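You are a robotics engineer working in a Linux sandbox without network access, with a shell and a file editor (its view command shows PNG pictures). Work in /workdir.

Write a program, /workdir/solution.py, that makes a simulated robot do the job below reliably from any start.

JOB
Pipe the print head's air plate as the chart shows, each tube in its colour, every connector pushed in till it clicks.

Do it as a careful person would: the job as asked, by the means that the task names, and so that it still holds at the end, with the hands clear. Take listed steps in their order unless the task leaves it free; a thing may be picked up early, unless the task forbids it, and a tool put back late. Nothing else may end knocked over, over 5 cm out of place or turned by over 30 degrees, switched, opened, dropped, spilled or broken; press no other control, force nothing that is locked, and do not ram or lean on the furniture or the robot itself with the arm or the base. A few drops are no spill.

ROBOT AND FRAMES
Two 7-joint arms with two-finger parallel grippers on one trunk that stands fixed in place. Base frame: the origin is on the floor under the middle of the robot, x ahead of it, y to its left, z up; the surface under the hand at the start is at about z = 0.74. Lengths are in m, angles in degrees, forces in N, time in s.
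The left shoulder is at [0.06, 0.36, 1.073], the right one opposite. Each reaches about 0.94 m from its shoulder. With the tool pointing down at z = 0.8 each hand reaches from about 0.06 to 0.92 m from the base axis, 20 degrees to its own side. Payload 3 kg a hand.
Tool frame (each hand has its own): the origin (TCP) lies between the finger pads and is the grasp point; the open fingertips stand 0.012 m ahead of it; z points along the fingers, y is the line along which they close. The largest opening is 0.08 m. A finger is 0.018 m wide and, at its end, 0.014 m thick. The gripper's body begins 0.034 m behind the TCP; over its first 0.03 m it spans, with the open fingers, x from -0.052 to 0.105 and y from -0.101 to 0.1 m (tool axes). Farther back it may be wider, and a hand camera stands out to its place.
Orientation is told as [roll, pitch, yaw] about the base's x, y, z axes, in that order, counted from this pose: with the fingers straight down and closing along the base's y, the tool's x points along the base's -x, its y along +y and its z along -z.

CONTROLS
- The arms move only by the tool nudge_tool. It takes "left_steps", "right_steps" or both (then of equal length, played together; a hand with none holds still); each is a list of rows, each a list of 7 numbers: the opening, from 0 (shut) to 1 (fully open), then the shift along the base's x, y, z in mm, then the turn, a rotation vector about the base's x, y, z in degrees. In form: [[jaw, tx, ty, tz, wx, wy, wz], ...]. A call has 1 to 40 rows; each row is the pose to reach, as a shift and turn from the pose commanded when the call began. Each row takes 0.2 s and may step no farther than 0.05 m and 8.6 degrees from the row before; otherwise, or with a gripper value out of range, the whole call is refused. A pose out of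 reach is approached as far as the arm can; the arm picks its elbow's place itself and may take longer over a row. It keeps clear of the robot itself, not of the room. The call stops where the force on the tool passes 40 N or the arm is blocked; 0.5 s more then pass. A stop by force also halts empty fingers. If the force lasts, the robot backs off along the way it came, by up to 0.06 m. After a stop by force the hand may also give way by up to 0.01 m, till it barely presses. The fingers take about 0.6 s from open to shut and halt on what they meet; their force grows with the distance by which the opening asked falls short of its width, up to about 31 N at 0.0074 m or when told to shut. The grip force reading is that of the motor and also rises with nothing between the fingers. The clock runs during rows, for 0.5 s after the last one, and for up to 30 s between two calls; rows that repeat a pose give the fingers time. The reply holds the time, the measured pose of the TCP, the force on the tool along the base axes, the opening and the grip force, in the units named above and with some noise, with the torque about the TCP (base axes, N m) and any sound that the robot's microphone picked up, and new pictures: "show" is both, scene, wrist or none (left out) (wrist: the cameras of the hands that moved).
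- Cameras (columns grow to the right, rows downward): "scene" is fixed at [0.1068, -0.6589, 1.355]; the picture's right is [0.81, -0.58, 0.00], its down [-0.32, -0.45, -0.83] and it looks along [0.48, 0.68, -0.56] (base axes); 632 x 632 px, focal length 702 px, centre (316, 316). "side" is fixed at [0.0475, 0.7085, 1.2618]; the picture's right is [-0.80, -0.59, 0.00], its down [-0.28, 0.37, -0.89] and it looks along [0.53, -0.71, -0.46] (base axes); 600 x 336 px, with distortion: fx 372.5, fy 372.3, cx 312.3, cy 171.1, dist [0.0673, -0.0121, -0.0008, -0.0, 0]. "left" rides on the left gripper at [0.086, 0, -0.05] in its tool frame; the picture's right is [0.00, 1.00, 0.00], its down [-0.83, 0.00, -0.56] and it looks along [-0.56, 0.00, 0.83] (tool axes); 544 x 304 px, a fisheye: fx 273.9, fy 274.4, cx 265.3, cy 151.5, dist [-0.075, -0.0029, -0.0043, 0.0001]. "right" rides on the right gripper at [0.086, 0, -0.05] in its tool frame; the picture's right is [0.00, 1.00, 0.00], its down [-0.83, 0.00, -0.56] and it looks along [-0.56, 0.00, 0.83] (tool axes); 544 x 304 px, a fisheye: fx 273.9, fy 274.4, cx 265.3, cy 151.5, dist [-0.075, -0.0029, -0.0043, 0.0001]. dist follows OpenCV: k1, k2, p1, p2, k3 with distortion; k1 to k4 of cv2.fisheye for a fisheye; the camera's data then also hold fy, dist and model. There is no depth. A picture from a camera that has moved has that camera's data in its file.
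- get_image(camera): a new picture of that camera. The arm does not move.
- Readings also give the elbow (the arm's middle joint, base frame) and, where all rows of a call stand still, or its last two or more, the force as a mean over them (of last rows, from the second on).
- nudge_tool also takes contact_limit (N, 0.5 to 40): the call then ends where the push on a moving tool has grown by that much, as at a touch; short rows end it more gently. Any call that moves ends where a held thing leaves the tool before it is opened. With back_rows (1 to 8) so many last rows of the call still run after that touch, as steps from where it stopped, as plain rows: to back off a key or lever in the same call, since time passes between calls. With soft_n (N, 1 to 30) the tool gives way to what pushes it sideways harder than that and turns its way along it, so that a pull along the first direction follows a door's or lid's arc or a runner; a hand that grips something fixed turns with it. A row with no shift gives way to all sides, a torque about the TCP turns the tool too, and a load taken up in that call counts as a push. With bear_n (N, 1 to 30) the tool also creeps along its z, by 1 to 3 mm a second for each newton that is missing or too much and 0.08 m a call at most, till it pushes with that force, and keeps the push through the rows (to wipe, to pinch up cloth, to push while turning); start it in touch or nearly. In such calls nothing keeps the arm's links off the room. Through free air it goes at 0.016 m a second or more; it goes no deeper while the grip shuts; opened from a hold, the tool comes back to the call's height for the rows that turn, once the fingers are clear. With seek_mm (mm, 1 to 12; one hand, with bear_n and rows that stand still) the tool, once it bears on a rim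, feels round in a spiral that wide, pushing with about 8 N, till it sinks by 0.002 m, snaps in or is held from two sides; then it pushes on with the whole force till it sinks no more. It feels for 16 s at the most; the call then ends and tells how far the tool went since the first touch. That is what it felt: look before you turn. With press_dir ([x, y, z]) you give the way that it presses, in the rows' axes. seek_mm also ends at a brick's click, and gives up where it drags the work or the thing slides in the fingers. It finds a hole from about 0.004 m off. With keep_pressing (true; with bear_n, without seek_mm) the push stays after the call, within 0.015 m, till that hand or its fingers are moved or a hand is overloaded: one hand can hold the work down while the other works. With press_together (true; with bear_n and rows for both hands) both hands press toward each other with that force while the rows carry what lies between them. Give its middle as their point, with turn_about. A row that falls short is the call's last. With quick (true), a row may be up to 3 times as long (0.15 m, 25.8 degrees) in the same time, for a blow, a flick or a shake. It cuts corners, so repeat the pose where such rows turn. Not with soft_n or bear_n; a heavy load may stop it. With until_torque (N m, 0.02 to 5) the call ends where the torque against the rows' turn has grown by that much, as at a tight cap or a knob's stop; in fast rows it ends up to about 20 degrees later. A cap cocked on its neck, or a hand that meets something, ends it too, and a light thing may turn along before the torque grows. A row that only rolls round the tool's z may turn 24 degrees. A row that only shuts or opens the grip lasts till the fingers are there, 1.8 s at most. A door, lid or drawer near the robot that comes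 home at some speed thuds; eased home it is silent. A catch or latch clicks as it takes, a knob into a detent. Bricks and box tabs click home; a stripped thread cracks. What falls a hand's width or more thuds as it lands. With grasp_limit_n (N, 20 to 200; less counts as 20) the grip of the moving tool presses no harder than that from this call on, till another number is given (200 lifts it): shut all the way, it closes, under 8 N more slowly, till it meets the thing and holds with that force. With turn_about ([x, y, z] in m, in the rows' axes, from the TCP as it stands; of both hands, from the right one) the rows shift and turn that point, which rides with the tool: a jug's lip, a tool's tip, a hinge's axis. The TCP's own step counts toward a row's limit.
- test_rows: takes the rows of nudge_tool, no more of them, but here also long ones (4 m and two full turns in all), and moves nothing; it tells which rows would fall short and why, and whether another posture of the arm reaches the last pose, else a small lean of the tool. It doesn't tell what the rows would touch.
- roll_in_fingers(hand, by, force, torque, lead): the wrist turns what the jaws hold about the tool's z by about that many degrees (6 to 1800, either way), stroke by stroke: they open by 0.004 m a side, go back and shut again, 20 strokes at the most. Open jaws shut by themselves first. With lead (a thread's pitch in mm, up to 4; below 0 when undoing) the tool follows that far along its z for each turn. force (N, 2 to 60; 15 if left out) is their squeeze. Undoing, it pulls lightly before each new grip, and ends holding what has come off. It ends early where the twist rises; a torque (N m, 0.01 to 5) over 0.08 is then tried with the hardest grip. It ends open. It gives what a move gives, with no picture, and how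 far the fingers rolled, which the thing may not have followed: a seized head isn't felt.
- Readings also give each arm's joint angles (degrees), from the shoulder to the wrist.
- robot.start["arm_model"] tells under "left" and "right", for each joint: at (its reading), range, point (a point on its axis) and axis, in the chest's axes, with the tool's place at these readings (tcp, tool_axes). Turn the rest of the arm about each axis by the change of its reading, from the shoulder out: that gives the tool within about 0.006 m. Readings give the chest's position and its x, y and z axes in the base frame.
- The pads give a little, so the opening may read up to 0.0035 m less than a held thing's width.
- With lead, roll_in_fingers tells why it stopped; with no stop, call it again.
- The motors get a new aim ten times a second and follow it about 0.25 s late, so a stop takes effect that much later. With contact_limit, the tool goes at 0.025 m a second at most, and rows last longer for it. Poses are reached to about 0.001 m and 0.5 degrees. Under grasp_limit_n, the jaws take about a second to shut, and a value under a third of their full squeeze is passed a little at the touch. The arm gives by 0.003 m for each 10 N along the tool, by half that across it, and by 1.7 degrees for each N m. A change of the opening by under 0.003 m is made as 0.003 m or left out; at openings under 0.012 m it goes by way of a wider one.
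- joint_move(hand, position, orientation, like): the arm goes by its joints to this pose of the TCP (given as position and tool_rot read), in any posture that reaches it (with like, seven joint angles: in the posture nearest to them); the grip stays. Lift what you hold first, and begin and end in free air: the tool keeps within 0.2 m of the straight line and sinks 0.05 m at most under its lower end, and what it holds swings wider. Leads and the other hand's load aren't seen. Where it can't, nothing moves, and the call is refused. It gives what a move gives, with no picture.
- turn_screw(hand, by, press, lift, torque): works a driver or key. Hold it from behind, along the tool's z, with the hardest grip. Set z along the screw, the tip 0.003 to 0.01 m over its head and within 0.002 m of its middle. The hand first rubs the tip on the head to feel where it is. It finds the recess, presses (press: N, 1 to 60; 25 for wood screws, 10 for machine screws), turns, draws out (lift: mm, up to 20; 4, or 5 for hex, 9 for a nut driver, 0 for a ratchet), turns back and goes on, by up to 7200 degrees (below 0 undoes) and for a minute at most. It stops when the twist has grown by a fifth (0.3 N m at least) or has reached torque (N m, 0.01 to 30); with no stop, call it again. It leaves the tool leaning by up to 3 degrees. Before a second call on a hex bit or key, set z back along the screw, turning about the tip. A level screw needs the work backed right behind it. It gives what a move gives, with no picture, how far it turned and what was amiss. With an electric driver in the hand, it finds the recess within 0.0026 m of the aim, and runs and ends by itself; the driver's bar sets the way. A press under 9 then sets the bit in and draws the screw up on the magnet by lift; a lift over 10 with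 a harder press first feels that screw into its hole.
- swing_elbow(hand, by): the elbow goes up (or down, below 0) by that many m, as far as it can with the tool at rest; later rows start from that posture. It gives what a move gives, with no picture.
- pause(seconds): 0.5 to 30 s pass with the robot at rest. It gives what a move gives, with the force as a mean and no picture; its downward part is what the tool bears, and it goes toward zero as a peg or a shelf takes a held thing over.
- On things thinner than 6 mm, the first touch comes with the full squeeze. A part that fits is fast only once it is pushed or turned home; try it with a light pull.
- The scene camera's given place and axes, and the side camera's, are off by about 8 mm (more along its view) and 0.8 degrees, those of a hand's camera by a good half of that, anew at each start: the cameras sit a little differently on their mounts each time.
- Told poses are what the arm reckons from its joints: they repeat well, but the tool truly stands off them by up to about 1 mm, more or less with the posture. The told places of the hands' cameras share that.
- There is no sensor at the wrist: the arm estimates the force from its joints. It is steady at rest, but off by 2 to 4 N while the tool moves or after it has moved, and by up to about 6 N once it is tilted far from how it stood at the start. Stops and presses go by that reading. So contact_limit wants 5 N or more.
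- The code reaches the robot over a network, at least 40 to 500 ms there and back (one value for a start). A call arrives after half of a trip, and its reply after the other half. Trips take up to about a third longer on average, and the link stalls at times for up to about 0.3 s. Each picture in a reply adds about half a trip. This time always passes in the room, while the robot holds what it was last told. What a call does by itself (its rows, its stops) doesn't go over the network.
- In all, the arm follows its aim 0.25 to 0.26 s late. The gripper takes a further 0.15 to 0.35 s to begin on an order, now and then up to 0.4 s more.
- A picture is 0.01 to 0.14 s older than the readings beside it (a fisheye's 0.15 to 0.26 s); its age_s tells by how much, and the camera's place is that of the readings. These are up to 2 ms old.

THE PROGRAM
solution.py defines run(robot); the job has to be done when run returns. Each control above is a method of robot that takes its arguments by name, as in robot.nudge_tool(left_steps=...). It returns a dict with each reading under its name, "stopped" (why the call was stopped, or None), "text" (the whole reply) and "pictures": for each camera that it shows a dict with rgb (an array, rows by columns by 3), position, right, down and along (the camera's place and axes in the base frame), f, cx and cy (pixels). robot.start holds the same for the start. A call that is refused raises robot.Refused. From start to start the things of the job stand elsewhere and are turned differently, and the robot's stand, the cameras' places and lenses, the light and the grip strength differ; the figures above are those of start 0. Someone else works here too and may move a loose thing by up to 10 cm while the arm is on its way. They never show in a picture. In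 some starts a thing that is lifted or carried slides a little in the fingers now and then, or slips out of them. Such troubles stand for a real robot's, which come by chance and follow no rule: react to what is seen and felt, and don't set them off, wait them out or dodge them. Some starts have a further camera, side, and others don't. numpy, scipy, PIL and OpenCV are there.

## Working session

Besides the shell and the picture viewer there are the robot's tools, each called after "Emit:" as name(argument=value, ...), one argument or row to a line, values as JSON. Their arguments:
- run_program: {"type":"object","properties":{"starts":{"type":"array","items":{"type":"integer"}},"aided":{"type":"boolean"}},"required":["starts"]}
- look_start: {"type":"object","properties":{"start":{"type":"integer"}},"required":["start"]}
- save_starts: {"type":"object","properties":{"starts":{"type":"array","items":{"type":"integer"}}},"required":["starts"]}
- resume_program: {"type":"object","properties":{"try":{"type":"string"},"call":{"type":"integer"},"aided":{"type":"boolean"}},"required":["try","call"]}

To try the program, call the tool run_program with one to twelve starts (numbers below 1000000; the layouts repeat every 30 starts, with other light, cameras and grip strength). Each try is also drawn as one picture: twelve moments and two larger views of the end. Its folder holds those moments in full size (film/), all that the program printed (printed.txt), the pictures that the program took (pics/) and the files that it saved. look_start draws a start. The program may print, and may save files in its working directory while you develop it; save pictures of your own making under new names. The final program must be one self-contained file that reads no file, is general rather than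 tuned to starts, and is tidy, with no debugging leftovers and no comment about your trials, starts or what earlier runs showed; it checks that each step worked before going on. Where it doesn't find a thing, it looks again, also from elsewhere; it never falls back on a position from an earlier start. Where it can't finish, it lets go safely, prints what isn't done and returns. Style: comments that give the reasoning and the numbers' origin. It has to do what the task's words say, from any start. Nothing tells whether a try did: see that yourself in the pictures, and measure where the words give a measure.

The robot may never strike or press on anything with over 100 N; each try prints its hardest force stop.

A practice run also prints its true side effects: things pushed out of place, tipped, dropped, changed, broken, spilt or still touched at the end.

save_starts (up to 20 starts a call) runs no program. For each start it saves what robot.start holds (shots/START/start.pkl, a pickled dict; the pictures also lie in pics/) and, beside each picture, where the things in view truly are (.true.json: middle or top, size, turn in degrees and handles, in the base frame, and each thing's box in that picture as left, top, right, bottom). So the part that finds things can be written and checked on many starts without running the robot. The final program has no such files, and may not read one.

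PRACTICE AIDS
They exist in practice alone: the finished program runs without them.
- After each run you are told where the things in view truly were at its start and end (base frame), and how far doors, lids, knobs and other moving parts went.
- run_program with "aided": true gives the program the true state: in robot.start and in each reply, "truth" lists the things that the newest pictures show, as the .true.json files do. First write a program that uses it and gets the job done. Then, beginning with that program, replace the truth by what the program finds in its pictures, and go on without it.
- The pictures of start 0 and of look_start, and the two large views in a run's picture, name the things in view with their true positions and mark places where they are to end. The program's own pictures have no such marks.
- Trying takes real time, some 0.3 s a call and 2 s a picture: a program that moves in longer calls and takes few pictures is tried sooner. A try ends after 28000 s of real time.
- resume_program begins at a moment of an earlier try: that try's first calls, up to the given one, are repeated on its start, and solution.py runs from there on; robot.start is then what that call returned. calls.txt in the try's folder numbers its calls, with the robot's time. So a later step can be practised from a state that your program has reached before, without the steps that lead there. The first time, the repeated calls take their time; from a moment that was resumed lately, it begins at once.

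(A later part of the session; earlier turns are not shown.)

```bash
cd /workdir && sed -n 330,760p solution.py
```

```text
        result = least_squares(misfit, state, loss="soft_l1", f_scale=0.5, x_scale="jac")
        state = result.x
    return apply(state) if np.median(np.abs(result.fun)) < 0.6 else None


def meeting_point(rays, guess):
    """The point nearest to the rays, each (origin, direction), leaning to guess where they leave it open."""
    weight, total = 0.05 * np.eye(3), 0.05 * guess
    for origin, direction in rays:
        off_ray = np.eye(3) - np.outer(direction, direction)
        weight, total = weight + off_ray, total + off_ray @ origin
    return np.linalg.solve(weight, total)

# ---------------------------------------------------------------- tubes on the table

# A connector, along its axis from the middle of its coloured barrel: a metal stem ahead, a metal
# taper behind, and from there the tube.
BARREL_HALF, BARREL_RADIUS = 0.013, 0.0065
CONNECTOR_HALF, STEM_RADIUS = 0.023, 0.0025
TUBE_RADIUS, TUBE_LENGTH = 0.002, 0.33
CELL = 0.001        # of the table's map


def tint(rgb, colour, brightness):
    """How much each pixel has a tube's colour: 1 or more on a tube, 0 or less on the table. Ratios
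    make it independent of the light; the table's tan has a red excess of about 0.2, the orange
    tubes' one of 0.55."""
    red, green, blue = rgb[..., 0], rgb[..., 1], rgb[..., 2]
    if colour == "green":
        return (green - np.maximum(red, blue)) / (green + 0.1 * brightness) / 0.35
    if colour == "orange":
        return ((red - np.maximum(green, blue)) / (red + 0.1 * brightness) - 0.25) / 0.25
    return (1.0 - rgb.max(axis=-1) / brightness) / 0.55 - 2 * np.abs(green - red) / brightness


def likeness(rgb, colour, brightness, zero=0.0):
    """The tint on a scale from 0 to 1 that begins at the tint zero."""
    return np.clip((tint(rgb, colour, brightness) - zero) / (1 - zero), 0, 1).astype(np.float32)


class TableMap:
    """What one picture shows of the table round a place, as seen from straight above."""

    def __init__(self, picture, middle, half):
        grid = level_grid([middle[0], middle[1], TABLE + 0.004], half, CELL)
        self.corner, self.seen = grid[0, 0], picture.shows(grid)
        rgb = picture.sample(grid)
        # The table is what most of the picture's warm pixels have in common.
        warm = self.seen & (rgb[..., 0] > 1.25 * rgb[..., 2])
        top = np.median(rgb[warm if warm.any() else self.seen], axis=0)
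        self.like, self.ridge = {}, {}
        for colour in ("black", "green", "orange"):
            self.like[colour] = likeness(rgb, colour, top.mean()) * self.seen
            # A soft lens blends a thin tube with the table, so its scale begins nearer the table's own
            # tint. The ridge is bright on thin lines of the colour and dark on areas of it.
            faint = likeness(rgb, colour, top.mean(), 0.7 * tint(top, colour, top.mean())) * self.seen
            self.ridge[colour] = faint - cv2.morphologyEx(faint, cv2.MORPH_OPEN, np.ones((9, 9)))
        # A green tube's dark edges would pass for black.
        self.ridge["black"] *= 1 - 0.7 * cv2.dilate(self.like["green"], np.ones((5, 5)))
        ratio = np.log((cv2.GaussianBlur(rgb, (0, 0), 1.5) + 2) / (top + 2))
        # A shadow dims all three colours alike and by less than half.
        self.foreign = (np.ptp(ratio, axis=-1) > 0.2) | (ratio.mean(axis=-1) < -0.6)
        self.bulk = cv2.morphologyEx(self.foreign.astype(np.uint8), cv2.MORPH_OPEN, np.ones((21, 21))) & self.seen

    def read(self, image, points):
        cells = (np.asarray(points)[..., :2] - self.corner[:2]) / CELL
        return ndimage.map_coordinates(image, np.moveaxis(cells, -1, 0), order=1, output=np.float32)

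    def barrels(self, colour):
        """(middle, axis) of each patch of the colour that has a barrel's size."""
        core = cv2.morphologyEx((self.like[colour] > 0.6).astype(np.uint8), cv2.MORPH_OPEN,
                                (disc(-1, 3.6, 1, 4) > 0.01).astype(np.uint8))
        labels, count = ndimage.label(core)
        for label in range(1, count + 1):
            cells = np.argwhere(labels == label)
            spread, axes = np.linalg.eigh(np.cov(cells.T))
            width, length = np.sqrt(12 * spread) * CELL
            if 0.008 < width < 0.019 and 0.018 < length < 0.036:
                yield self.corner + np.r_[cells.mean(axis=0) * CELL, 0], np.r_[axes[:, 1], 0]

    def trace(self, colour, start, direction, length):
        """Follows a tube in steps of 5 mm, keeping the forty best ways, so that it gets across
        places where another tube lies on it. Gives the points and how clearly each is seen."""
        ridge = self.ridge[colour]
        paths, headings, scores = start[None, None], np.radians([bearing_of(direction)]), np.zeros(1)
        bends = np.radians([-26, -16, -8, -3, 0, 3, 8, 16, 26])
        for _ in range(round(length / 0.005)):
            heading = (headings[:, None] + bends).ravel()
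            parent = np.repeat(np.arange(len(paths)), len(bends))
            ahead = paths[parent, -1] + 0.005 * np.stack([np.cos(heading), np.sin(heading), 0 * heading], axis=-1)
            score = scores[parent] + self.read(ridge, ahead) - 1.5 * np.tile(bends, len(paths)) ** 2
            order = np.argsort(-score)
            alike = np.round(np.c_[ahead[order, :2] / 0.001, heading[order] / 0.1])
            keep = order[np.sort(np.unique(alike, axis=0, return_index=True)[1])[:40]]
            paths = np.concatenate([paths[parent[keep]], ahead[keep, None]], axis=1)
            headings, scores = heading[keep], score[keep]
        return paths[0], self.read(ridge, paths[0])

    def tubes(self, colour):
        """For each connector of the colour, the course of its tube, from the end of its taper."""
        for middle, axis in self.barrels(colour):
            starts = [(middle + way * CONNECTOR_HALF, way) for way in (axis, -axis)]
            clarity = [self.trace(colour, *start, 0.06)[1][1:].mean() for start in starts]
            if max(clarity) > 0.3:
                yield self.trace(colour, *starts[np.argmax(clarity)], TUBE_LENGTH - 0.02)


def box(x_range, y_range, step):
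    """Points that fill a level rectangle."""
    x, y = (np.arange(low, high + step / 2, step) for low, high in (x_range, y_range))
    return np.stack(np.broadcast_arrays(x[:, None], y[None, :], 0.0), axis=-1).reshape(-1, 3)


SIDE = {"left": 1, "right": -1}
SHOULDER = {"left": np.array([0.06, 0.36, 1.073]), "right": np.array([0.06, -0.36, 1.073])}
NEAR = 0.3          # nearer to its shoulder than this, a hand gets down to the table only with the elbow turned in
PINCH_OPENING = 0.013
# What a hand that points down covers, in its tool's x and y: the open fingers, and its body with
# the camera, which come down to 5 cm over the table.
FINGER_AREA = np.r_[box((-0.011, 0.011), (0.006, 0.022), 0.002), box((-0.011, 0.011), (-0.022, -0.006), 0.002)]
BODY_AREA = np.r_[box((-0.03, 0.03), (-0.105, 0.105), 0.005), box((-0.055, 0.12), (-0.025, 0.025), 0.005)]


def best_pinch(table, plate, hand, colour, from_end, failed):
    """Where best to pinch a tube of the colour. from_end is the least, the best and the most distance
    from a barrel's middle; failed are points that did not work. The left hand has its camera on the
    side of the longer part, the right one on the other side. Gives the point, the hand's yaw, the
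    tube's course round the point and that distance; or None."""
    best_cost, best = 80, None
    others = np.max([like for name, like in table.like.items() if name != colour], axis=0)
    near_others, foreign = cv2.dilate(others, np.ones((9, 9))), table.foreign.astype(np.uint8)
    first, wanted, last = (round((distance - CONNECTOR_HALF) / 0.005) for distance in from_end)
    for path, clarity in table.tubes(colour):
        if plate.covers(path[0]):
            continue
        # A gap in the tube that has another colour is a tube lying on top, which would be dragged.
        # A tube that itself lies on another is best taken first.
        covered = np.sum((clarity < 0.3) & (table.read(others, path) > 0.5))
        layer = 1 if covered else -1 if table.read(near_others, path).max() > 0.7 else 0
        for index in range(first, last + 1):
            point = path[index]
            if clarity[:index + 3].mean() < 0.25 or clarity[index - 1:index + 2].min() < 0.2:
                continue
            forward = bearing_of((path[index - 2] - path[index + 2]) * SIDE[hand])
            distance = np.linalg.norm((point - SHOULDER[hand])[:2])
            # The wrist turns 164 degrees either way from the middle of its range, which moves with the elbow.
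            middle = bearing_of(point - SHOULDER[hand]) + (20 if distance < NEAR else -45) * SIDE[hand]
            for skew in (0, -12, 12, -24, 24):
                yaw = (forward + skew - middle + 180) % 360 - 180 + middle
                axes = tool_axes(0, 0, yaw)
                fingers, body = point + FINGER_AREA @ axes.T, point + BODY_AREA @ axes.T
                # What is not table in front of the plate is the floor, which is no obstacle.
                blocked = table.read(table.bulk, body) * (body[:, 0] > plate.middle[0] - 0.15)
                cost = (150 * table.read(foreign, fingers).mean() + 150 * blocked.mean()
                        + layer + 0.25 * abs(index - wanted) + 0.04 * abs(skew)
                        + 0.4 * max(abs(yaw - middle) - 140, 0)
                        + 100 * max(distance - 0.74, NEAR - distance, 0)
                        + sum(4 * (np.linalg.norm(point - other) < 0.015) for other in failed))
                if cost < best_cost:
                    best_cost, best = cost, (point, yaw, path[index - 4:index + 5], CONNECTOR_HALF + 0.005 * index)
    return best


def tube_offset(picture, colour, course, across):
    """How far across its course a tube lies in a close picture, or None if it is not there."""
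    table, shifts = TableMap(picture, course.mean(axis=0), 0.06), np.arange(-0.008, 0.0081, 0.0005)
    clarity = table.read(ndimage.gaussian_filter(table.ridge[colour], 1), course + shifts[:, None, None] * across)
    clarity = clarity.mean(axis=1)
    return shifts[clarity.argmax()] * across if clarity.max() > 0.45 else None

# ---------------------------------------------------------------- a connector in the air

class Connector:
    """The middle of a connector's barrel, and the way its stem points."""

    def __init__(self, middle, axis):
        self.middle, self.axis = np.asarray(middle, float), unit(axis)

    def along(self, distance):
        return self.middle + np.multiply.outer(distance, self.axis)

    def facing(self, picture):
        """The two directions square to the axis: across the picture, and towards the camera."""
        across = unit(np.cross(self.axis, picture.eye - self.middle))
        return across, np.cross(across, self.axis)

    def changed(self, change):
        return Connector(self.middle + change[:3], self.axis + change[3:])


def colour_map(picture, colour):
    """The likeness of each pixel. A black barrel has a quarter of the table's brightness, and the
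    metal at its ends over a half."""
    brightness = np.percentile(picture.rgb.mean(axis=-1), 70)
    if colour == "black":
        return np.clip(np.log(brightness / (picture.rgb.max(axis=-1) + 1)) / np.log(5), 0, 1).astype(np.float32)
    return likeness(picture.rgb, colour, brightness)


def spot_connector(pictures, colour, guess, reach, heights):
    """The place within reach of guess and between two heights where every picture has a barrel's patch
    of the colour, with other colours at its sides and ends. Gives the connector and its score, up to 1."""
    likes = [colour_map(picture, colour) for picture in pictures]
    for reach, step in ((reach, 0.003), (0.005, 0.001)):
        span = np.arange(-reach, reach + step / 2, step)
        places = guess.middle + np.stack(np.meshgrid(span, span, span), axis=-1).reshape(len(span) ** 2, -1, 3)
        scores = []
        for picture, like in zip(pictures, likes):
            across = guess.facing(picture)[0]

            def mean_at(alongs, acrosses):
                return np.mean([picture.sample(places + (a * guess.axis + b * across) / 1000, like)
                                for a in alongs for b in acrosses], axis=0)

            sides = np.maximum(mean_at((-7, 0, 7), (-10,)), mean_at((-7, 0, 7), (10,)))
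            fit = mean_at((-10, -4, 4, 10), (-3, 3)) - (sides + mean_at((-16, 16), (-4, 0, 4))) / 2
            scores.append(fit * picture.shows(places))
        score = (np.min(scores, axis=0) + np.mean(scores, axis=0)) / 2
        score *= (heights[0] < places[..., 2]) & (places[..., 2] < heights[1])
        guess = Connector(places.reshape(-1, 3)[score.argmax()], guess.axis)
    return guess, score.max()


def spot_tube(pictures, colour, guess):
    """Where an upright tube passes the level of guess, within 3 cm of it; or None."""
    places, ridges = level_grid(guess, 0.03, 0.0005), []
    for picture in pictures:
        like, across = colour_map(picture, colour), unit(np.cross(UP, picture.eye - guess))
        middle, *sides = (picture.sample(places + across * aside, like) for aside in (0, -0.004, 0.004))
        ridges.append(middle - np.maximum(*sides))
    score = ndimage.gaussian_filter(np.min(ridges, axis=0), 2)
    return places.reshape(-1, 3)[score.argmax()] if score.max() > 0.25 else None


# The sides of a connector's outline: where along the axis, the radius there, and whether it has
# the tube's colour. Stem and tube lie far from the middle, so they tell the tilt best.
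SIDES = np.array([(at, BARREL_RADIUS, 1) for at in np.linspace(-0.0105, 0.0105, 12)]
                 + [(at, STEM_RADIUS, 0) for at in np.linspace(0.017, 0.0205, 5)]
                 + [(at, TUBE_RADIUS, 1) for at in np.linspace(-0.026, -0.031, 6)])


def outline(connector, picture, reference):
    """Points on the outline as a picture sees it, the way out of the connector at each, and
    whether it has the tube's colour there. reference settles which rims are on the outline."""
    across, front = connector.facing(picture)
    parts = []
    for way in (-1, 1):
        parts.append((connector.along(SIDES[:, 0]) + way * SIDES[:, 1:2] * across, way * across, SIDES[:, 2]))
        # Of an end that faces the camera, the far rim is the outline; the metal hides its middle.
        far = way * reference.axis @ (picture.eye - reference.along(way * BARREL_HALF)) > 0
        angles = np.radians([-60, -52, 52, 60] if far else [-45, -27, -9, 9, 27, 45])[:, None]
        rim = np.sin(angles) * across + np.cos(angles) * (-front if far else front)
        end = connector.along(way * BARREL_HALF) + BARREL_RADIUS * rim
        parts.append((end, way * connector.axis, np.ones(len(end))))
    points = np.concatenate([part[0] for part in parts])
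    normals = np.concatenate([np.broadcast_to(part[1], part[0].shape) for part in parts])
    return points, normals, np.concatenate([part[2] for part in parts]) > 0


def find_edges(picture, like, points, normals, coloured, reach):
    """For each point, the pixel within reach along its normal where the colour changes most.
    Gives the pixels, the normals in the picture, and whether there is an edge of the right kind."""
    pixels = picture.project(points)
    outward = picture.project(points + normals * 1e-4) - pixels
    outward /= np.linalg.norm(outward, axis=1, keepdims=True)
    steps = np.arange(-reach - 2, reach + 2.01, 0.125)
    lines = (pixels[:, None] + outward[:, None] * steps[:, None]).astype(np.float32)
    colours, likes = (cv2.remap(image, lines[..., 0], lines[..., 1], cv2.INTER_CUBIC) for image in (picture.rgb, like))
    change = np.linalg.norm(ndimage.gaussian_filter1d(colours, 5, axis=1, order=1), axis=-1)
    # Only true peaks count, so that the slope of a stronger edge nearby is not taken for one.
    change *= change == ndimage.maximum_filter1d(change, 5, axis=1)
    leaving = likes[:, :-32] - likes[:, 32:]
    strength = change[:, 16:-16] * np.where(coloured[:, None], np.clip(leaving - 0.1, 0, 0.3), 0.3)
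    found = (strength.max(axis=1) > 0.05) & picture.shows(points)
    return pixels + outward * steps[16 + strength.argmax(axis=1), None], outward, found


def fit_connector(pictures, colour, start):
    """Fits the outline to its edges in the pictures. Gives the connector and the share of its
    outline that lies within a pixel of an edge."""
    likes = [colour_map(picture, colour) for picture in pictures]
    # Connectors hang much alike, and a black one's faint edges say less about its tilt than that.
    leeway = np.array([0.01] * 3 + [0.015 if colour == "black" else 0.04] * 3)
    connector, state = start, np.zeros(6)
    for reach in (6, 4, 3, 2, 1.5):
        edges = [find_edges(picture, like, *outline(connector, picture, connector), reach)
                 for picture, like in zip(pictures, likes)]

        def misfit(state):
            moved = start.changed(leeway * state)
            errors = [found * np.sum((picture.project(outline(moved, picture, connector)[0]) - pixels) * outward, 1)
                      for picture, (pixels, outward, found) in zip(pictures, edges)]
            return np.concatenate(errors + [0.5 * state])

        result = least_squares(misfit, state, loss="soft_l1", f_scale=0.5)
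        state = result.x
        connector = start.changed(leeway * state)
    return connector, np.mean(np.concatenate([found for _, _, found in edges]) & (np.abs(result.fun[:-6]) < 1))


def fit_any_tilt(pictures, colour, start):
    """The same, also for a connector that a kink in its tube has tilted far from start."""
    best = fit_connector(pictures, colour, start)
    for tilt in (20, 45):
        if best[1] < 0.75:
            starts = (Connector(start.middle, turn(level(way) * tilt) @ start.axis) for way in range(0, 360, 45))
            best = max(best, *(fit_connector(pictures, colour, other) for other in starts), key=lambda fit: fit[1])
    return best


def measure_held(picture, colour, guess, sideways, both_ends=False):
    """A connector in the fingers, which keep it in the camera's plane; sideways is that plane's
    normal. The barrel's ends stand out against the metal: where they are gives its height, and
    how long it looks its distance. One end will do for the height, unless both_ends are asked for."""
    front = unit(np.cross(sideways, guess.axis))
    front *= np.sign(front @ (picture.eye - guess.middle))
    alongs = np.arange(-0.03, 0.03, 0.0001)
    line = guess.along(alongs) + front * BARREL_RADIUS
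    strip = line[:, None] + np.linspace(-0.0012, 0.0012, 5)[:, None] * sideways
    change = np.linalg.norm(ndimage.gaussian_filter1d(picture.sample(strip).mean(axis=1), 3, axis=0, order=1), axis=1)
    change *= (change == ndimage.maximum_filter1d(change, 5)) * picture.shows(line, margin=1)
    like = ndimage.gaussian_filter1d(picture.sample(strip, colour_map(picture, colour)).mean(axis=1), 3)
    rise, filled = np.roll(like, -9) - np.roll(like, 9), ndimage.uniform_filter1d(like, 100) > 0.45
    tops = change * np.clip(rise - 0.12, 0, 1) * np.roll(filled, -55) * (alongs < 0)
    bottoms = change * np.clip(-rise - 0.12, 0, 1) * np.roll(filled, 55) * (alongs > 0)
    # A length that is off by 2 mm stands for 7.5 mm in distance, which is all the fingers allow.
    length = alongs[None, :] - alongs[:, None]
    pairs = np.outer(tops, bottoms) * (np.abs(length - 2 * BARREL_HALF + 0.0004) < 0.002)
    if pairs.max() > 0.25 * tops.max() * bottoms.max():
        top, bottom = np.unravel_index(pairs.argmax(), pairs.shape)
        rims = picture.eye + ((line[top] + line[bottom]) / 2 - picture.eye) * 0.0258 / length[top, bottom]
        return Connector(rims - front * BARREL_RADIUS, guess.axis)
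    # The top may lie past the picture's edge, the bottom behind another tube. A grip up to 1.5 mm
    # higher is as good; if the camera sits so that even that would not show the top, one end has to do.
    both_ends &= bool(picture.shows(guess.along(0.0015 - BARREL_HALF) + front * BARREL_RADIUS, margin=1))
    for edges, way in ((tops, 1), (bottoms, -1)):
        if not both_ends and edges.max() > 0.25 * max(tops.max(), bottoms.max()):
            return Connector(guess.along(alongs[edges.argmax()] + way * BARREL_HALF), guess.axis)
    return None

# ---------------------------------------------------------------- the job

# The chart, from left to right, so that the right hand always comes from the side that has no
# tubes yet. The far port is first: at the second one the tube then leads away from the hand.
CHART = [
    ("black", "AIR", "P"),
    ("green", "SQUEEGEE DOWN", "1A"), ("orange", "SQUEEGEE UP", "1B"),
    ("green", "FLOOD DOWN", "2A"), ("orange", "FLOOD UP", "2B"),
    ("orange", "LIFT DOWN", "3B"), ("green", "LIFT UP", "3A"),
]
# The bearing on which the right hand stands off each port. It keeps the camera between the
# collars, the fingers off the neighbouring connector and, at the cylinders, the hand off the chart.
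APPROACH = {name: -120 for name in PORTS} | {
    "AIR": -65, "P": -65, "1A": -65, "1B": -105, "2A": -65, "2B": -95, "3A": -85, "3B": -95}
# With a connector home in these ports the camera hangs only 5 mm over a valve, and it sinks 2.3 mm for
# each degree that the hand leans. There the hand leans a little less, and never rocks the camera down.
OVER_VALVE = {"P", "1B"}

# What may be lowest of a hand, in its tool frame: the fingertips, the body's ends and the camera.
HAND_CORNERS = np.array([[0, 0, 0.015], [0, 0.1, -0.034], [0, -0.1, -0.034], [0.105, 0, -0.034], [0.12, 0, -0.064]])
SLANT = 38          # between the fingers and a held connector: room for the tube above, the plate below
# The TCP stands this far above a held barrel's middle and off its axis. The fingers reach 15 mm
# below the TCP, the barrel 13 mm below its middle, so the barrel meets the collar first.
GRIP_HEIGHT, GRIP_DEPTH = 0.007, 0.004
# Where a hand pinches a tube, from a barrel's middle: at least, at best and at most. The left hand's
# short end then hangs clear of the plate, and far enough below for the right hand to take it.
HOLD = {"left": (0.113, 0.118, 0.133), "right": (0.068, 0.083, 0.098)}
SPAN = TUBE_LENGTH + 2 * CONNECTOR_HALF     # from one barrel's middle to the other
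# How deep a stem seems to sink at most: under a push on the collar, down to the port's catch, and home.
ON_COLLAR, AT_CATCH, SEAT = 0.004, 0.0075, 0.01
SAG = 0.037         # the length that a tube takes up in bending from level to hanging
CLEAR = 1.03        # a height over the arches of the fitted tubes, which rise to 0.98
HEADING = 25        # the way a tube runs in the left hand: about that of the arches
# The left hand then leans to the left of that, round the tube, out of the right hand's way.
OFFERING = turn(level(HEADING) * -42) @ tool_axes(0, 0, HEADING + 180)
LEAN_AWAY = turn(level(HEADING) * -10)
HANDOVER = np.array([0.5, 0.0, 1.36])       # both hands reach it, and a tube hangs clear of the arches
PASSING = -110      # the bearing from the left hand to the right one there; it suits both wrists' ranges
PARK = {"left": ([0.46, 0.36, 1.12], [0, 0, -90]), "right": ([0.46, -0.2, 1.12], [0, -10, 90])}
POSTURE = {"left": [0, -28, 0, 139, 0, 69, -90], "right": [18, -24, 0, 137, 11, 64, -76]}
ELBOW_IN = [-46, -67, 41, 157, 38, 85]      # for either arm, over a point near its shoulder


def slanted(bearing, slant):
    """A hand that stands off its TCP on a bearing, leaning so many degrees, the camera below."""
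    return tool_axes(0, -slant, bearing + 180)


def upright_grip(slant):
    """A connector as it ought to lie in the tool's frame."""
    axes = slanted(0, slant)
    return Connector([-GRIP_DEPTH, 0, -GRIP_HEIGHT] @ axes, -UP @ axes)


def consensus(measured):
    """The newest of several measures of a held connector. Its distance from the camera is the least
    sure, so that is the median of them all."""
    newest = measured[-1]
    outwards = np.cross([0, 1, 0], newest.axis)
    errors = [(other.middle - newest.middle) @ outwards for other in measured]
    return Connector(newest.middle + outwards * np.median(errors), newest.axis)


def vantage(target, axes, back=0.0):
    """The TCP from which the camera sees a hanging connector from 25 degrees above, against the
    table, and the fingers stay 6 cm short of it."""
    sight = unit(axes @ SIGHT * [1, 1, 0]) * 0.91 - UP * 0.42
    return target - sight * (0.175 + back) - axes @ LENS


class Piper:
    """The left hand holds a tube so that both connectors hang down; the right hand takes one after
    the other out of the air, upright as they have to go in, and plugs it."""

    def __init__(self, robot):
        self.rig = Rig(robot)
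        self.plate = None
        self.seated = {}        # the ports that have clicked, and where each was found
        self.from_end = 0       # how far from a barrel's middle the tube is held
        self.drop = 0           # and how far below the left hand its longer end hangs
        self.origin = {}        # where each hand last found a tube

    def holds(self, hand):
        """Shut fingers read 0.0027 on a tube and 0.012 on a barrel."""
        return self.rig.jaw[hand] == 0 and self.rig.opening(hand) > 0.0012

    def holds_barrel(self):
        return self.holds("right") and 0.0105 < self.rig.opening("right") < 0.0135

    def feel_out(self, hand, shift, axes=None, limit=15):
        """Feels an open hand's way out of the tubes. Where one has caught on it, the hand gives way
```

```bash
cd /workdir && sed -n 760,1311p solution.py
```

```text
        """Feels an open hand's way out of the tubes. Where one has caught on it, the hand gives way
        to its pull, and then backs out along the fingers or to either side."""
        rig = self.rig
        for way in ([0, 0, -1], [0, 1, 0], [0, -1, 0], [1, 0, 0], [0, 1, 0], [0, -1, 0]):
            if rig.go(hand, rig.place(hand) + shift, axes, stride=0.005, contact_limit=limit):
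                return
            rig.go(hand, rig.place(hand) + unit(rig.force(hand)) * 0.03, stride=0.005, contact_limit=15)
            self.open_wide(hand, 0.07)
            rig.go(hand, rig.place(hand) + rig.axes(hand) @ way * 0.07, stride=0.005, contact_limit=15)
        raise Trouble(f"the {hand} hand is caught")

    def open_wide(self, hand, opening=0.05):
        """The pads stand proud of the fingers and hook a tube that lies behind them, so a hand opens
        wide before it leaves one; but not down among the fitted connectors, 37 mm apart."""
        self.rig.set_jaw(hand, opening if self.rig.place(hand)[2] > COLLAR_TOP + 0.06 else 0.025)

    def park(self, hand):
        height = self.rig.place(hand)[2]
        if height < CLEAR:
            self.feel_out(hand, UP * (CLEAR + 0.03 - height))
        self.rig.settle(hand, *PARK[hand], POSTURE[hand])

    # ------------------------------------------------------------ looking

    def survey(self):
        """Finds the plate and trims both hand cameras on it."""
        rig, down = self.rig, tool_axes(0, 30, 0)
        self.park("left")
        for spot in ((0.53, -0.08), (0.53, 0.05), (0.53, -0.22), (0.65, -0.08)):
            rig.go("right", view_of([*spot, COLLAR_TOP], 0.37, down), down, hold=2)
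            pictures = {"right": [rig.look("right")], "left": []}
            plate = spot_plate(pictures["right"][0])
            if plate is None:
                continue
            # Each view: the spot on the plate, its distance, and the hand's pitch and yaw.
            for hand, views in (
                    ("right", ((-0.02, -0.07, 0.21, 25, -50), (-0.03, 0.08, 0.21, 25, 10),
                               (-0.02, 0.03, 0.23, -5, 55), (-0.03, -0.08, 0.21, 20, 115))),
                    ("left", ((-0.03, 0.08, 0.23, 15, 50), (-0.03, 0.06, 0.22, 20, -10), (-0.02, 0.05, 0.23, 0, -70)))):
                for x, y, distance, pitch, yaw in views:
                    axes = tool_axes(0, pitch, yaw)
                    rig.go(hand, view_of(plate.at(x, y), distance, axes), axes, hold=2)
                    pictures[hand].append(rig.look(hand))
                rig.go(hand, [0.44, SHOULDER[hand][1], 1.12], tool_axes(*PARK[hand][1]))
            self.plate = calibrate(rig, plate, pictures)
            if self.plate is not None:
                self.park("left")
                self.park("right")
                return
        raise Trouble("the plate was not found")

    def locate(self, hand, colour, guess, axes):
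        """A hanging connector near guess, from two pictures of a hand so turned. If it doesn't show,
        the hand looks again from farther back, and against another background."""
        rig = self.rig
        rig.jaw[hand] = 0.8
        # Neither the fitted connectors count, nor the tube's other end, which hangs some 0.12 m higher.
        heights = (COLLAR_TOP + 0.06, guess.middle[2] + 0.06)
        for swing, back in ((0, 0.0), (0, 0.05), (0, 0.0), (-20, 0.05), (-20, 0.0)):
            turned, pictures = turn(UP * swing) @ axes, []
            for side in (0.055, -0.055):
                rig.go(hand, vantage(guess.middle, turned, back) + turned[:, 1] * side, turned, hold=2)
                pictures.append(rig.look(hand))
            spotted, score = spot_connector(pictures, colour, guess, 0.04 + back, heights)
            fitted, share = fit_any_tilt(pictures, colour, spotted)
            if score > 0.35 and share > 0.7:
                if back == 0:
                    return fitted
                guess = Connector(fitted.middle, guess.axis)
        raise Trouble(f"no {colour} connector hangs where it should")

    def in_hand(self, colour, held, picture=None, both_ends=False):
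        """The connector in the right hand, in the tool's frame, measured anew; or None."""
        place, axes = self.rig.place("right"), self.rig.axes("right")
        seen = measure_held(picture or self.rig.look("right"), colour,
                            Connector(place + axes @ held.middle, axes @ held.axis), axes[:, 1], both_ends)
        return seen and Connector((seen.middle - place) @ axes * [1, 0, 1], held.axis)

    # ------------------------------------------------------------ fetching a tube

    def pinch(self, hand, colour, spot):
        """Looks for a tube of the colour round a spot on that hand's side of the plate, and lifts it.
        Tells whether one lay there."""
        rig, side, failed = self.rig, SIDE[hand], []
        middle = np.r_[self.plate.at(spot[0], spot[1] * side)[:2], TABLE]
        neutral = tool_axes(0, 0, -50 * side)       # from here the short way round is never past the wrist's stop
        for _ in range(6):
            axes = tool_axes(0, 25, -90 * side)
            rig.jaw[hand] = 1.0
            rig.go(hand, view_of(middle - [0, 0.04 * side, 0], 0.4, axes), axes, hold=2)
            table = TableMap(rig.look(hand), middle, (0.36, 0.24))
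            choice = best_pinch(table, self.plate, hand, colour, HOLD[hand], failed)
            if choice is None:
                return False
            point, yaw, course, self.from_end = choice
            axes, reach = tool_axes(0, 0, yaw), (point - SHOULDER[hand]) * [1, 1, 0]
            # On the way down the wrist passes the shoulder's height, and needs room there.
            shaft = (point + unit(reach) * max(NEAR - np.linalg.norm(reach), 0))[:2].tolist()
            rig.jaw[hand] = PINCH_OPENING / 0.08
            rig.go(hand, [*shaft, CLEAR + 0.05], neutral)
            rig.go(hand, axes=axes)
            if np.linalg.norm(reach) < NEAR:
                rig.settle(hand, [*shaft, CLEAR + 0.05], [0, 0, yaw], [*ELBOW_IN, rig.joints(hand)[6] - 20])
            rig.go(hand, [*shaft, TABLE + 0.1], axes)
            rig.go(hand, [*point[:2], TABLE + 0.06], axes, stride=0.012, hold=2)
            # The tube may have been moved since the first picture.
            offset = tube_offset(rig.look(hand), colour, course, axes[:, 1])
            if offset is not None:
                point = point + offset
                rig.go(hand, [*point[:2], TABLE + 0.018], axes, stride=0.005, contact_limit=10)
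                # The fingertips, 0.012 ahead of the TCP, have to touch the table to get round a 4 mm tube.
                # Nothing cushions that touch, so it is made at 2.5 mm a second.
                rig.go(hand, [*point[:2], TABLE + 0.009], axes, stride=0.0005, contact_limit=6)
                rig.set_jaw(hand, 0)
                if not self.holds(hand) or rig.opening(hand) > 0.0045:
                    rig.set_jaw(hand, PINCH_OPENING)
            rig.go(hand, [*shaft, TABLE + 0.1], axes, stride=0.02)
            rig.go(hand, [*shaft, 1.15], axes, stride=0.025)
            rig.go(hand, axes=neutral)
            if np.linalg.norm(reach) < NEAR:
                self.park(hand)
            if self.holds(hand):
                self.origin[hand] = point
                return True
            failed.append(point)
        raise Trouble(f"the {colour} tube could not be picked up")

    def hand_over(self, colour):
        """The right hand holds a tube at or near one end; the left one takes it near the other."""
        rig, across = self.rig, level(PASSING)
        rig.go("right", [HANDOVER[0], rig.place("right")[1], HANDOVER[2]], stride=0.025)
        rig.go("right", HANDOVER, slanted(PASSING, 0), stride=0.025)
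        # From a held barrel the tube first rises, so it hangs higher and farther out.
        out, down = (0.0, SPAN - 0.1) if self.holds_barrel() else (0.035, SPAN - SAG - self.from_end)
        hanging = Connector(HANDOVER - across * out - UP * down, -UP)
        # Level and with the camera on top, so that the tube lies in the fingers as after a pinch.
        axes = slanted(PASSING + 180, 90) @ turn([0, 0, 180])
        rig.go("left", vantage(hanging.middle, axes, 0.06), tool_axes(0, 0, -20))
        rig.go("left", vantage(hanging.middle, axes, 0.03), axes)
        for _ in range(3):
            hanging = self.locate("left", colour, hanging, axes)
            point, pictures = hanging.middle + UP * HOLD["left"][1], []
            for side in (-0.035, 0.035):
                rig.go("left", point - across * 0.06 - UP * 0.02 + axes[:, 1] * side, axes, hold=2)
                pictures.append(rig.look("left"))
            point = spot_tube(pictures, colour, point)
            if point is None:
                continue
            rig.jaw["left"] = 0.4
            rig.go("left", point - across * 0.05, axes)
            rig.go("left", point - across * 0.002, axes, stride=0.015, hold=2)
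            rig.set_jaw("left", 0)
            if self.holds("left"):
                break
            rig.set_jaw("left", 0.05)
            rig.go("left", point - across * 0.06)
        else:
            raise Trouble("the left hand missed the tube")
        self.from_end = HOLD["left"][1]
        # The hands swap roles like a see-saw, so that the right one's end is not let fall or kinked.
        pivot, chord = np.cross(UP, across), HANDOVER - point
        for share in np.linspace(0.2, 1, 5):
            place, tipped = point + UP * 0.05 * share, turn(pivot * 80 * share)
            rig.move({"left": (place, tipped @ axes),
                      "right": (place + turn(pivot * 130 * share) @ chord, tipped @ slanted(PASSING, 0))}, stride=0.03)
        rig.set_jaw("right", 0.04)
        rig.go("right", rig.place("right") + across * 0.06, stride=0.02)
        self.park("right")
        rig.go("left", place + [0, 0.1, 0], tool_axes(0, 0, 0), stride=0.025)

    def fetch(self, colour):
        """Gets a tube into the left hand, unless it has one."""
        # The tubes lie 0.2 to 0.45 m to the sides of the plate's middle.
        for spot in ((0, 0.32), (0.12, 0.25), (-0.08, 0.25), (0, 0.46)):
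            for hand in SIDE:
                if not any(map(self.holds, SIDE)) and not self.pinch(hand, colour, spot):
                    self.park(hand)
        if self.holds("right"):
            self.hand_over(colour)
        if not self.holds("left"):
            raise Trouble(f"no {colour} tube was found")

    def put_down(self, hand):
        """Lays the hand's tube where there has been room for one. Going sideways as it goes down,
        the hand leaves both ends trailing."""
        rig, side = self.rig, SIDE[hand]
        x = np.clip(self.origin.get(hand, self.plate.middle)[0], self.plate.middle[0] - 0.05, 0.65)
        spot = np.array([x, self.plate.middle[1] + 0.42 * side, TABLE])
        axes = tool_axes(0, 0, 0)
        rig.go(hand, [*rig.place(hand)[:2], 1.28], stride=0.025)
        rig.go(hand, axes=tool_axes(0, 0, -50 * side))
        rig.go(hand, spot + [0, -0.17 * side, 0.5], axes, stride=0.025)
        rig.go(hand, spot + [0, -0.17 * side, 0.3], stride=0.025)
        rig.go(hand, spot + UP * 0.03, stride=0.005, contact_limit=10)
        self.let_go(hand)

    # ------------------------------------------------------------ plugging

    def take(self, colour, guess, bearing, clearance, rise, tipping):
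        """The right hand takes a connector that hangs from the left one. Gives it as it hung and as
        it lies in the tool's frame; the tube, bearing on the hand, tips it by tipping degrees."""
        rig, depth, aside = self.rig, GRIP_DEPTH, level(bearing + 90)
        for attempt in range(6):
            if not self.holds("left"):
                raise Trouble("the tube slipped out")
            # Black shows only against the table, not against the floor.
            hanging = self.locate("right", colour, guess, slanted(-105 if colour == "black" else bearing, 25))
            guess = Connector(hanging.middle, guess.axis)
            # The box on the gripper's back, 34 mm wide, would push the tube away. The hand comes rolled
            # and off centre, so that the tube passes beside the box; shutting lines the barrel up.
            way = -np.sign((rig.place("left") - hanging.middle) @ aside)
            # A bend at the connector's root tilts it, but hardly the tube at the height of the box.
            bend = (hanging.axis - guess.axis) @ aside
            course = hanging.axis - aside * bend * (0.7 if bend * way > 0 else 0)
            roll = turn(level(bearing) * -(15 + 4 * (attempt % 3)) * way)
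            axes = turn_from(-UP, course) @ roll @ slanted(bearing, SLANT)
            place = hanging.along(-GRIP_HEIGHT - rise) + level(bearing) * depth + aside * clearance * way
            if (place + HAND_CORNERS @ axes.T)[:, 2].min() < COLLAR_TOP + 0.04:
                raise Trouble("the connector hangs too low to be taken")
            rig.jaw["right"] = 0.6
            rig.go("right", place + level(bearing) * 0.05, axes)
            rig.go("right", place, axes, stride=0.01, hold=3)
            if np.linalg.norm(rig.place("right") - place) > 0.003:
                # The robot keeps the right wrist clear of the left hand.
                rig.go("right", place + level(bearing) * 0.05, stride=0.015)
                rig.go("left", axes=LEAN_AWAY @ rig.axes("left"), swing=3)
                continue
            rig.set_jaw("right", 0)
            held = self.holds_barrel() and self.in_hand(colour, upright_grip(SLANT + tipping), both_ends=attempt < 3)
            if held:
                # Too low or too far out, a barrel lies on the pads' corners alone and turns under the push.
                low = held.middle @ held.axis - GRIP_HEIGHT
                out = -held.middle @ np.cross([0, 1, 0], held.axis) - GRIP_DEPTH
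                if abs(low) < 0.0032 and out < 0.004 and low + out < 0.0055:
                    return hanging, held
                rise, depth = rise - 0.8 * low, depth - 0.5 * max(out, 0)
            elif self.holds_barrel():
                rise += 0.001       # the barrel's top may lie past the picture's edge
            rig.set_jaw("right", 0.048)
            rig.go("right", place + level(bearing) * 0.05, stride=0.015)
        raise Trouble("the connector was missed")

    def press_home(self, name, rest):
        """Pushes on a connector whose stem is in its port, till it clicks or slides in the fingers.
        One that stands aslant there is wedged, so the hand rocks it 5 degrees either way about its
        tip, under a growing load. rest is the force reading without any."""
        # The catch is 3.5 mm from home, and the barrel may slide by as much again.
        rig, bearing, floor = self.rig, APPROACH[name], self.rig.place("right")[2] - 0.007
        rocks = [-1, -1, 1, 1] + ([] if name in OVER_VALVE else [1, 1, -1, -1])
        plan = [(load, 2.5 * way) for load in (20, 24, 28) for way in rocks]
< truncated lines 251-278 >
...t_jaw("right", 0)
        return held if self.holds_barrel() else None

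    def stem(self, held):
        """Where the tip of the right hand's connector is."""
        return self.rig.place("right") + self.rig.axes("right") @ held.along(CONNECTOR_HALF)

    def work_home(self, name, colour, held, port, rest):
        """Presses a connector whose stem is in its port; where that doesn't click it in, the fingers
        grip it anew and press again. Gives it as it then lies in them."""
        rig = self.rig
        self.press_home(name, rest)
        for _ in range(2):
            if "snap" in rig.heard or not self.holds_barrel():
                break
            held = self.in_hand(colour, held) or held
            # Only a stem that surely stands in the port is let go of.
            if not ON_COLLAR < (port - self.stem(held))[2] < AT_CATCH:
                break
            rig.set_jaw("right", 0.018)
            held = self.grip_in_port(port, 0.008, APPROACH[name])
            if held is None:
                raise Trouble("the connector slipped out")
            self.press_home(name, rest)
        return held

    def plug(self, name, colour, held, escort=None):
        """Plugs the held connector into a port. The left hand keeps the offset escort from the stem."""
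        rig, bearing, port = self.rig, APPROACH[name], self.plate.port(name)

        def stem_to(tip, **options):
            axes = slanted(bearing, angle_between(held.axis, UP) - (1.5 if name in OVER_VALVE else 0))
            place = tip - axes @ held.along(CONNECTOR_HALF)
            if escort is None:
                return rig.go("right", place, axes, **options)
            for _ in range(4):
                stopped = not rig.move({"right": (place, axes), "left": (tip + escort, OFFERING)}, **options)
                if stopped or np.linalg.norm(rig.place("right") - place) < 0.003:
                    return not stopped
                # The robot ends a move that brings one arm too near the other.
                away = level(bearing) * -0.015 - UP * 0.003
                escort[:] += away
                rig.go("left", rig.place("left") + away)
            raise Trouble("the arms are in each other's way")

        # The second end stays on a leash of 0.33 m, so it goes no higher than it has to.
        stem_to(port + UP * (0.2 if escort is not None else 0.13), stride=0.025)
        rig.raise_elbow("right")
        # The arm's errors change with its posture, so the port is measured again in this one.
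        rays, measured = [], [held]
        for side in (0.035, -0.035):
            stem_to(port + UP * 0.08 + level(bearing + 90) * side, stride=0.02, hold=2)
            picture = rig.look("right")
            measured.append(self.in_hand(colour, held, picture) or measured[-1])
            collar = find_collar(picture, port, 0.006)
            if collar is not None:
                rays.append((picture.eye, unit(collar - picture.eye)))
        port, held = meeting_point(rays, port), consensus(measured)
        stem_to(port + UP * 0.06, stride=0.02)
        aim = np.zeros(3)
        for attempt in range(6):
            if not self.holds_barrel():
                raise Trouble("the connector slipped out")
            stem_to(port + aim + UP * 0.018, stride=0.01)
            rest = rig.force("right")
            stem_to(port + aim + UP * 0.002, stride=0.004, contact_limit=8, hold=2)
            rig.heard = ""
            if escort is not None:
                rig.go("left", port - UP * 0.005 + escort)
            rig.go("right", hold=4, bear_n=22, seek_mm=4, press_dir=[0, 0, -1])
            if "snap" in rig.heard:
                break
            tip = self.stem(held) - port
            aside, depth = tip * [1, 1, 0], -tip[2]
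            # A barrel that slides up in the fingers makes the stem seem deeper than the catch. Beside
            # the collar it seems so too, 9 mm deep, but there it also stands 5 mm off.
            if ON_COLLAR < depth < SEAT - 0.4 * np.linalg.norm(aside):
                measured = [self.work_home(name, colour, held, port, rest)]
                if "snap" in rig.heard:
                    break
            # The stem has stayed on the collar, or was in the port, or has slid off on the side where it was off.
            if depth < ON_COLLAR:
                aim = level(bearing) * 0.003 * (1 + attempt // 2) * (-1) ** (attempt + 1)
            elif depth < AT_CATCH:
                aim = aside
            elif np.linalg.norm(aside) > 0.002:
                aim = aim - unit(aside) * 0.004
            rig.go("right", rig.place("right") + UP * 0.035, stride=0.003, hold=2, contact_limit=30)
            measured.append(self.in_hand(colour, measured[-1]) or measured[-1])
            held = consensus(measured)
        else:
            raise Trouble(f"the connector did not click into {name}")
        self.seated[name] = port
        self.withdraw(bearing)

    def withdraw(self, bearing):
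        """The right hand lets go of a connector at a port and leaves on a bearing."""
        rig = self.rig
        rig.set_jaw("right", 0.022)
        rig.go("right", rig.place("right") + level(bearing) * 0.035 + UP * 0.02, stride=0.005, contact_limit=10)
        if bearing < -110:
            # The left end of the gripper's body lies 6 cm deep in the last arch, and would hook it in rising.
            rig.go("right", rig.place("right") + level(-50) * 0.055 + UP * 0.012, stride=0.005, contact_limit=10)
        self.feel_out("right", [0, -0.03, 0.05], slanted(-85, 25))

    def lay_aside(self, first, second):
        """Lays a finished arch over with the gripper's body: to the left, or the black one towards
        the robot. Left upright, it would sag over the next ports. It springs back unless it is held
        down for some seconds."""
        rig, far, near = self.rig, self.plate.port(first), self.plate.port(second)
        # Square to the arch, as far as the camera then keeps off the chart. The black loop is narrow
        # and sags towards the hand.
        bearing, run_up = (-25, 0.15) if first == "AIR" else (min(bearing_of(far - near) - 90, -60), 0.11)
        # At that height the fingertips pass 25 mm over the fitted connectors, and they go down
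        # between the valves and the cylinders, or in front of the plate.
        middle = (far + near) / 2 + UP * 0.075
        start = middle + level(bearing) * run_up + UP * 0.02
        end = middle + (far - near) * 0.12 - level(bearing) * 0.08
        rig.jaw["right"] = 0.02
        rig.go("right", start, slanted(bearing, 0), stride=0.025)
        rig.go("right", end, stride=0.005, contact_limit=18)
        rig.go("right", end - UP * 0.045, stride=0.005, contact_limit=12)
        rig.wait(5)
        # The arch lies tight round the fingers and would hang on to them, so they leave as they came.
        rig.go("right", end + level(bearing) * 0.035, stride=0.005, contact_limit=18)
        rig.go("right", start, stride=0.005, contact_limit=18)

    def inwards(self, name):
        """How far the left hand stays off a port. Turned to offer a tube it reaches from 0.5 to 0.87 m;
        beyond that the tube has to slant."""
        distance = np.linalg.norm((self.plate.port(name) - SHOULDER["left"])[:2])
        return level(135) * max(distance - 0.87, 0) + level(0) * np.clip(1.4 * (0.5 - distance), 0, 0.06)

    def first_end(self, colour, first):
        """Fetches a tube and plugs its longer end; the left hand keeps hold."""
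        rig = self.rig
        self.fetch(colour)
        # It is offered beside the plate, high enough for the right hand to pass over the arches.
        below = Connector([0.48, min(self.plate.middle[1] + 0.27, 0.25), CLEAR], [-0.04, 0, -1])
        station = below.middle - level(HEADING) * 0.035 + UP * (SPAN - self.from_end - SAG)
        rig.go("left", [*rig.place("left")[:2], station[2]], tool_axes(0, 0, -70), stride=0.025)
        waiting = below.middle + [0.07, -0.22, 0.06]
        rig.move({"left": (station, OFFERING), "right": (waiting, slanted(-60, 25))}, stride=0.025)
        rig.wait(4)         # the swing dies down in about 2 s, and the tube goes on sagging for longer
        hanging, held = self.take(colour, below, -60, 0.007, -0.0025, -1)
        self.drop = rig.place("left")[2] - hanging.middle[2]
        # The hold leaves 0.22 m. With 0.03 m less, the other end would hang too low over the plate.
        if self.drop < 0.19:
            raise Trouble("the tube is held too near its middle")
        # The right wrist has come close under the left hand, and moves off before it turns.
        rig.go("right", rig.place("right") + level(-80) * 0.04 + UP * 0.008, slanted(-60, SLANT), stride=0.015)
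        # The left hand goes along on the left, clear of the right wrist, with some slack in the tube.
        self.plug(first, colour, held, level(65) * 0.05 + self.inwards(first) + UP * (self.drop - 0.005))

    def second_end(self, colour, first, second):
        """Plugs the end that still hangs from the left hand, and lays the arch over."""
        rig, outwards = self.rig, level(HEADING + 180)
        # It is offered to the right of the last arch. It hangs 48 mm out and 14 degrees aslant.
        place = self.plate.port(first) + outwards * 0.03 + self.inwards(first) + UP * (self.drop + 0.001)
        guess = Connector(place + outwards * 0.047 - UP * (SPAN - self.drop - 0.052), outwards * 0.25 - UP)
        rig.go("right", guess.middle + level(-80) * 0.12 + UP * 0.03, slanted(-80, 25), stride=0.025)
        rig.go("left", place, OFFERING, stride=0.015)
        rig.wait(2.5)
        held = self.take(colour, guess, -80, 0.002, 0.0013, 3)[1]
        self.open_wide("left")
        self.feel_out("left", rig.axes("left")[:, 2] * -0.03, limit=10)
        self.feel_out("left", level(115) * 0.11 + UP * 0.08, turn(level(HEADING) * 25) @ OFFERING, limit=10)
        self.park("left")
        self.plug(second, colour, held)
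        self.lay_aside(first, second)
        self.park("right")

    def pipe(self, colour, first, second):
        """Fits one tube, from whatever an earlier go at it has left."""
        if first not in self.seated or not self.holds("left"):
            for name in self.seated.keys() & {first, second}:
                self.unplug(name)
            self.first_end(colour, first)
        self.second_end(colour, first, second)

    # ------------------------------------------------------------ when a step fails

    def let_go(self, hand):
        """Opens a hand, feels its way back, up and home, and parks it."""
        rig = self.rig
        self.open_wide(hand)
        rig.go(hand, rig.place(hand) - rig.axes(hand)[:, 2] * 0.05, stride=0.005, contact_limit=15)
        self.feel_out(hand, UP * max(CLEAR + 0.03 - rig.place(hand)[2], 0.01))
        self.feel_out(hand, (PARK[hand][0] - rig.place(hand)) * 0.5)
        self.park(hand)

    def unplug(self, name):
        """Pulls out the one fitted end of a tube and lifts the tube by it. That is the surest way
        to get hold of a tube whose other end lies somewhere on the plate."""
        rig, bearing = self.rig, APPROACH[name]
        port = self.seated[name]
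        rig.jaw["right"] = 0.3
        rig.go("right", port + level(bearing) * 0.04 + UP * 0.16, slanted(bearing, SLANT), stride=0.025)
        rig.go("right", port + level(bearing) * 0.035 + UP * 0.04, stride=0.01)
        rig.heard = ""
        if self.grip_in_port(port, SEAT, bearing):
            rig.go("right", rig.place("right") + UP * 0.03, stride=0.001, contact_limit=35)
        if "pop" not in rig.heard:
            raise Trouble(f"the connector does not come out of {name}")
        del self.seated[name]
        rig.popped = False
        if not rig.go("right", rig.place("right") + UP * 0.37, stride=0.005, contact_limit=15):
            raise Trouble("the tube is caught")

    def recover(self, ports, afresh):
        """Frees the hands after a failed step. Unless the tube is to be picked up afresh, one of them
        keeps it: the left hand, or the right one if it is nowhere plugged in."""
        rig, plugged = self.rig, self.seated.keys() & ports
        keepers = list(SIDE) if not plugged else ["left"] if plugged == {ports[0]} and not afresh else []
        # A tube may hang from one hand to the other, so that only one order frees them.
        for order in (("left", "right"), ("right", "left"), ("left", "right")):
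            with contextlib.suppress(Trouble):
                holding = [hand for hand in keepers if self.holds(hand)]
                if "right" in holding and rig.place("right")[2] < CLEAR:
                    rise = UP * (CLEAR - rig.place("right")[2])
                    rig.move({hand: (rig.place(hand) + rise, None) for hand in holding}, stride=0.005, contact_limit=30)
                for hand in order:
                    if hand not in holding[:1]:
                        self.let_go(hand)
                if holding and afresh:
                    self.put_down(holding[0])
                return
            if plugged:
                keepers = []
        raise Trouble("the hands could not be freed")

    def inspect(self):
        """After a connector was heard to pop out: a port whose collar shows bare is to be done again."""
        rig, count = self.rig, len(self.seated)
        for x, y, yaw in ((0, -0.08, 90), (-0.03, 0.0, 30), (0, 0.08, 90)):
            axes = tool_axes(0, 30, yaw)
            rig.go("right", view_of(self.plate.at(x, y), 0.3, axes), axes, hold=2)
            picture = rig.look("right")
            for name, port in list(self.seated.items()):
                if find_collar(picture, port, 0.003) is not None:
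                    del self.seated[name]
        if len(self.seated) == count:
            print("a connector was heard to come loose, but every port is still taken")
        self.park("right")
        rig.popped = False

    def missing(self):
        return [tube for tube in CHART if not self.seated.keys() >= set(tube[1:])]

    def work(self):
        """Fits the tubes in turn, with up to eight goes at each."""
        self.survey()
        goes = dict.fromkeys(CHART, 0)
        while tube := next((tube for tube in self.missing() if goes[tube] < 8), None):
            goes[tube] += 1
            try:
                self.pipe(*tube)
            except Trouble as trouble:
                print(f"{tube[1]} to {tube[2]}: {trouble}")
                self.recover(tube[1:], afresh=goes[tube] % 2 == 0)
            if self.rig.popped and not any(map(self.holds, SIDE)):
                self.inspect()


def run(robot):
    piper = Piper(robot)
    try:
        piper.work()
    except Trouble as trouble:
        print(trouble)
        for hand in filter(piper.holds, SIDE):
            with contextlib.suppress(Trouble):
                piper.put_down(hand)
    for colour, first, second in piper.missing():
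        print(f"not done: the {colour} tube from {first} to {second}")
```

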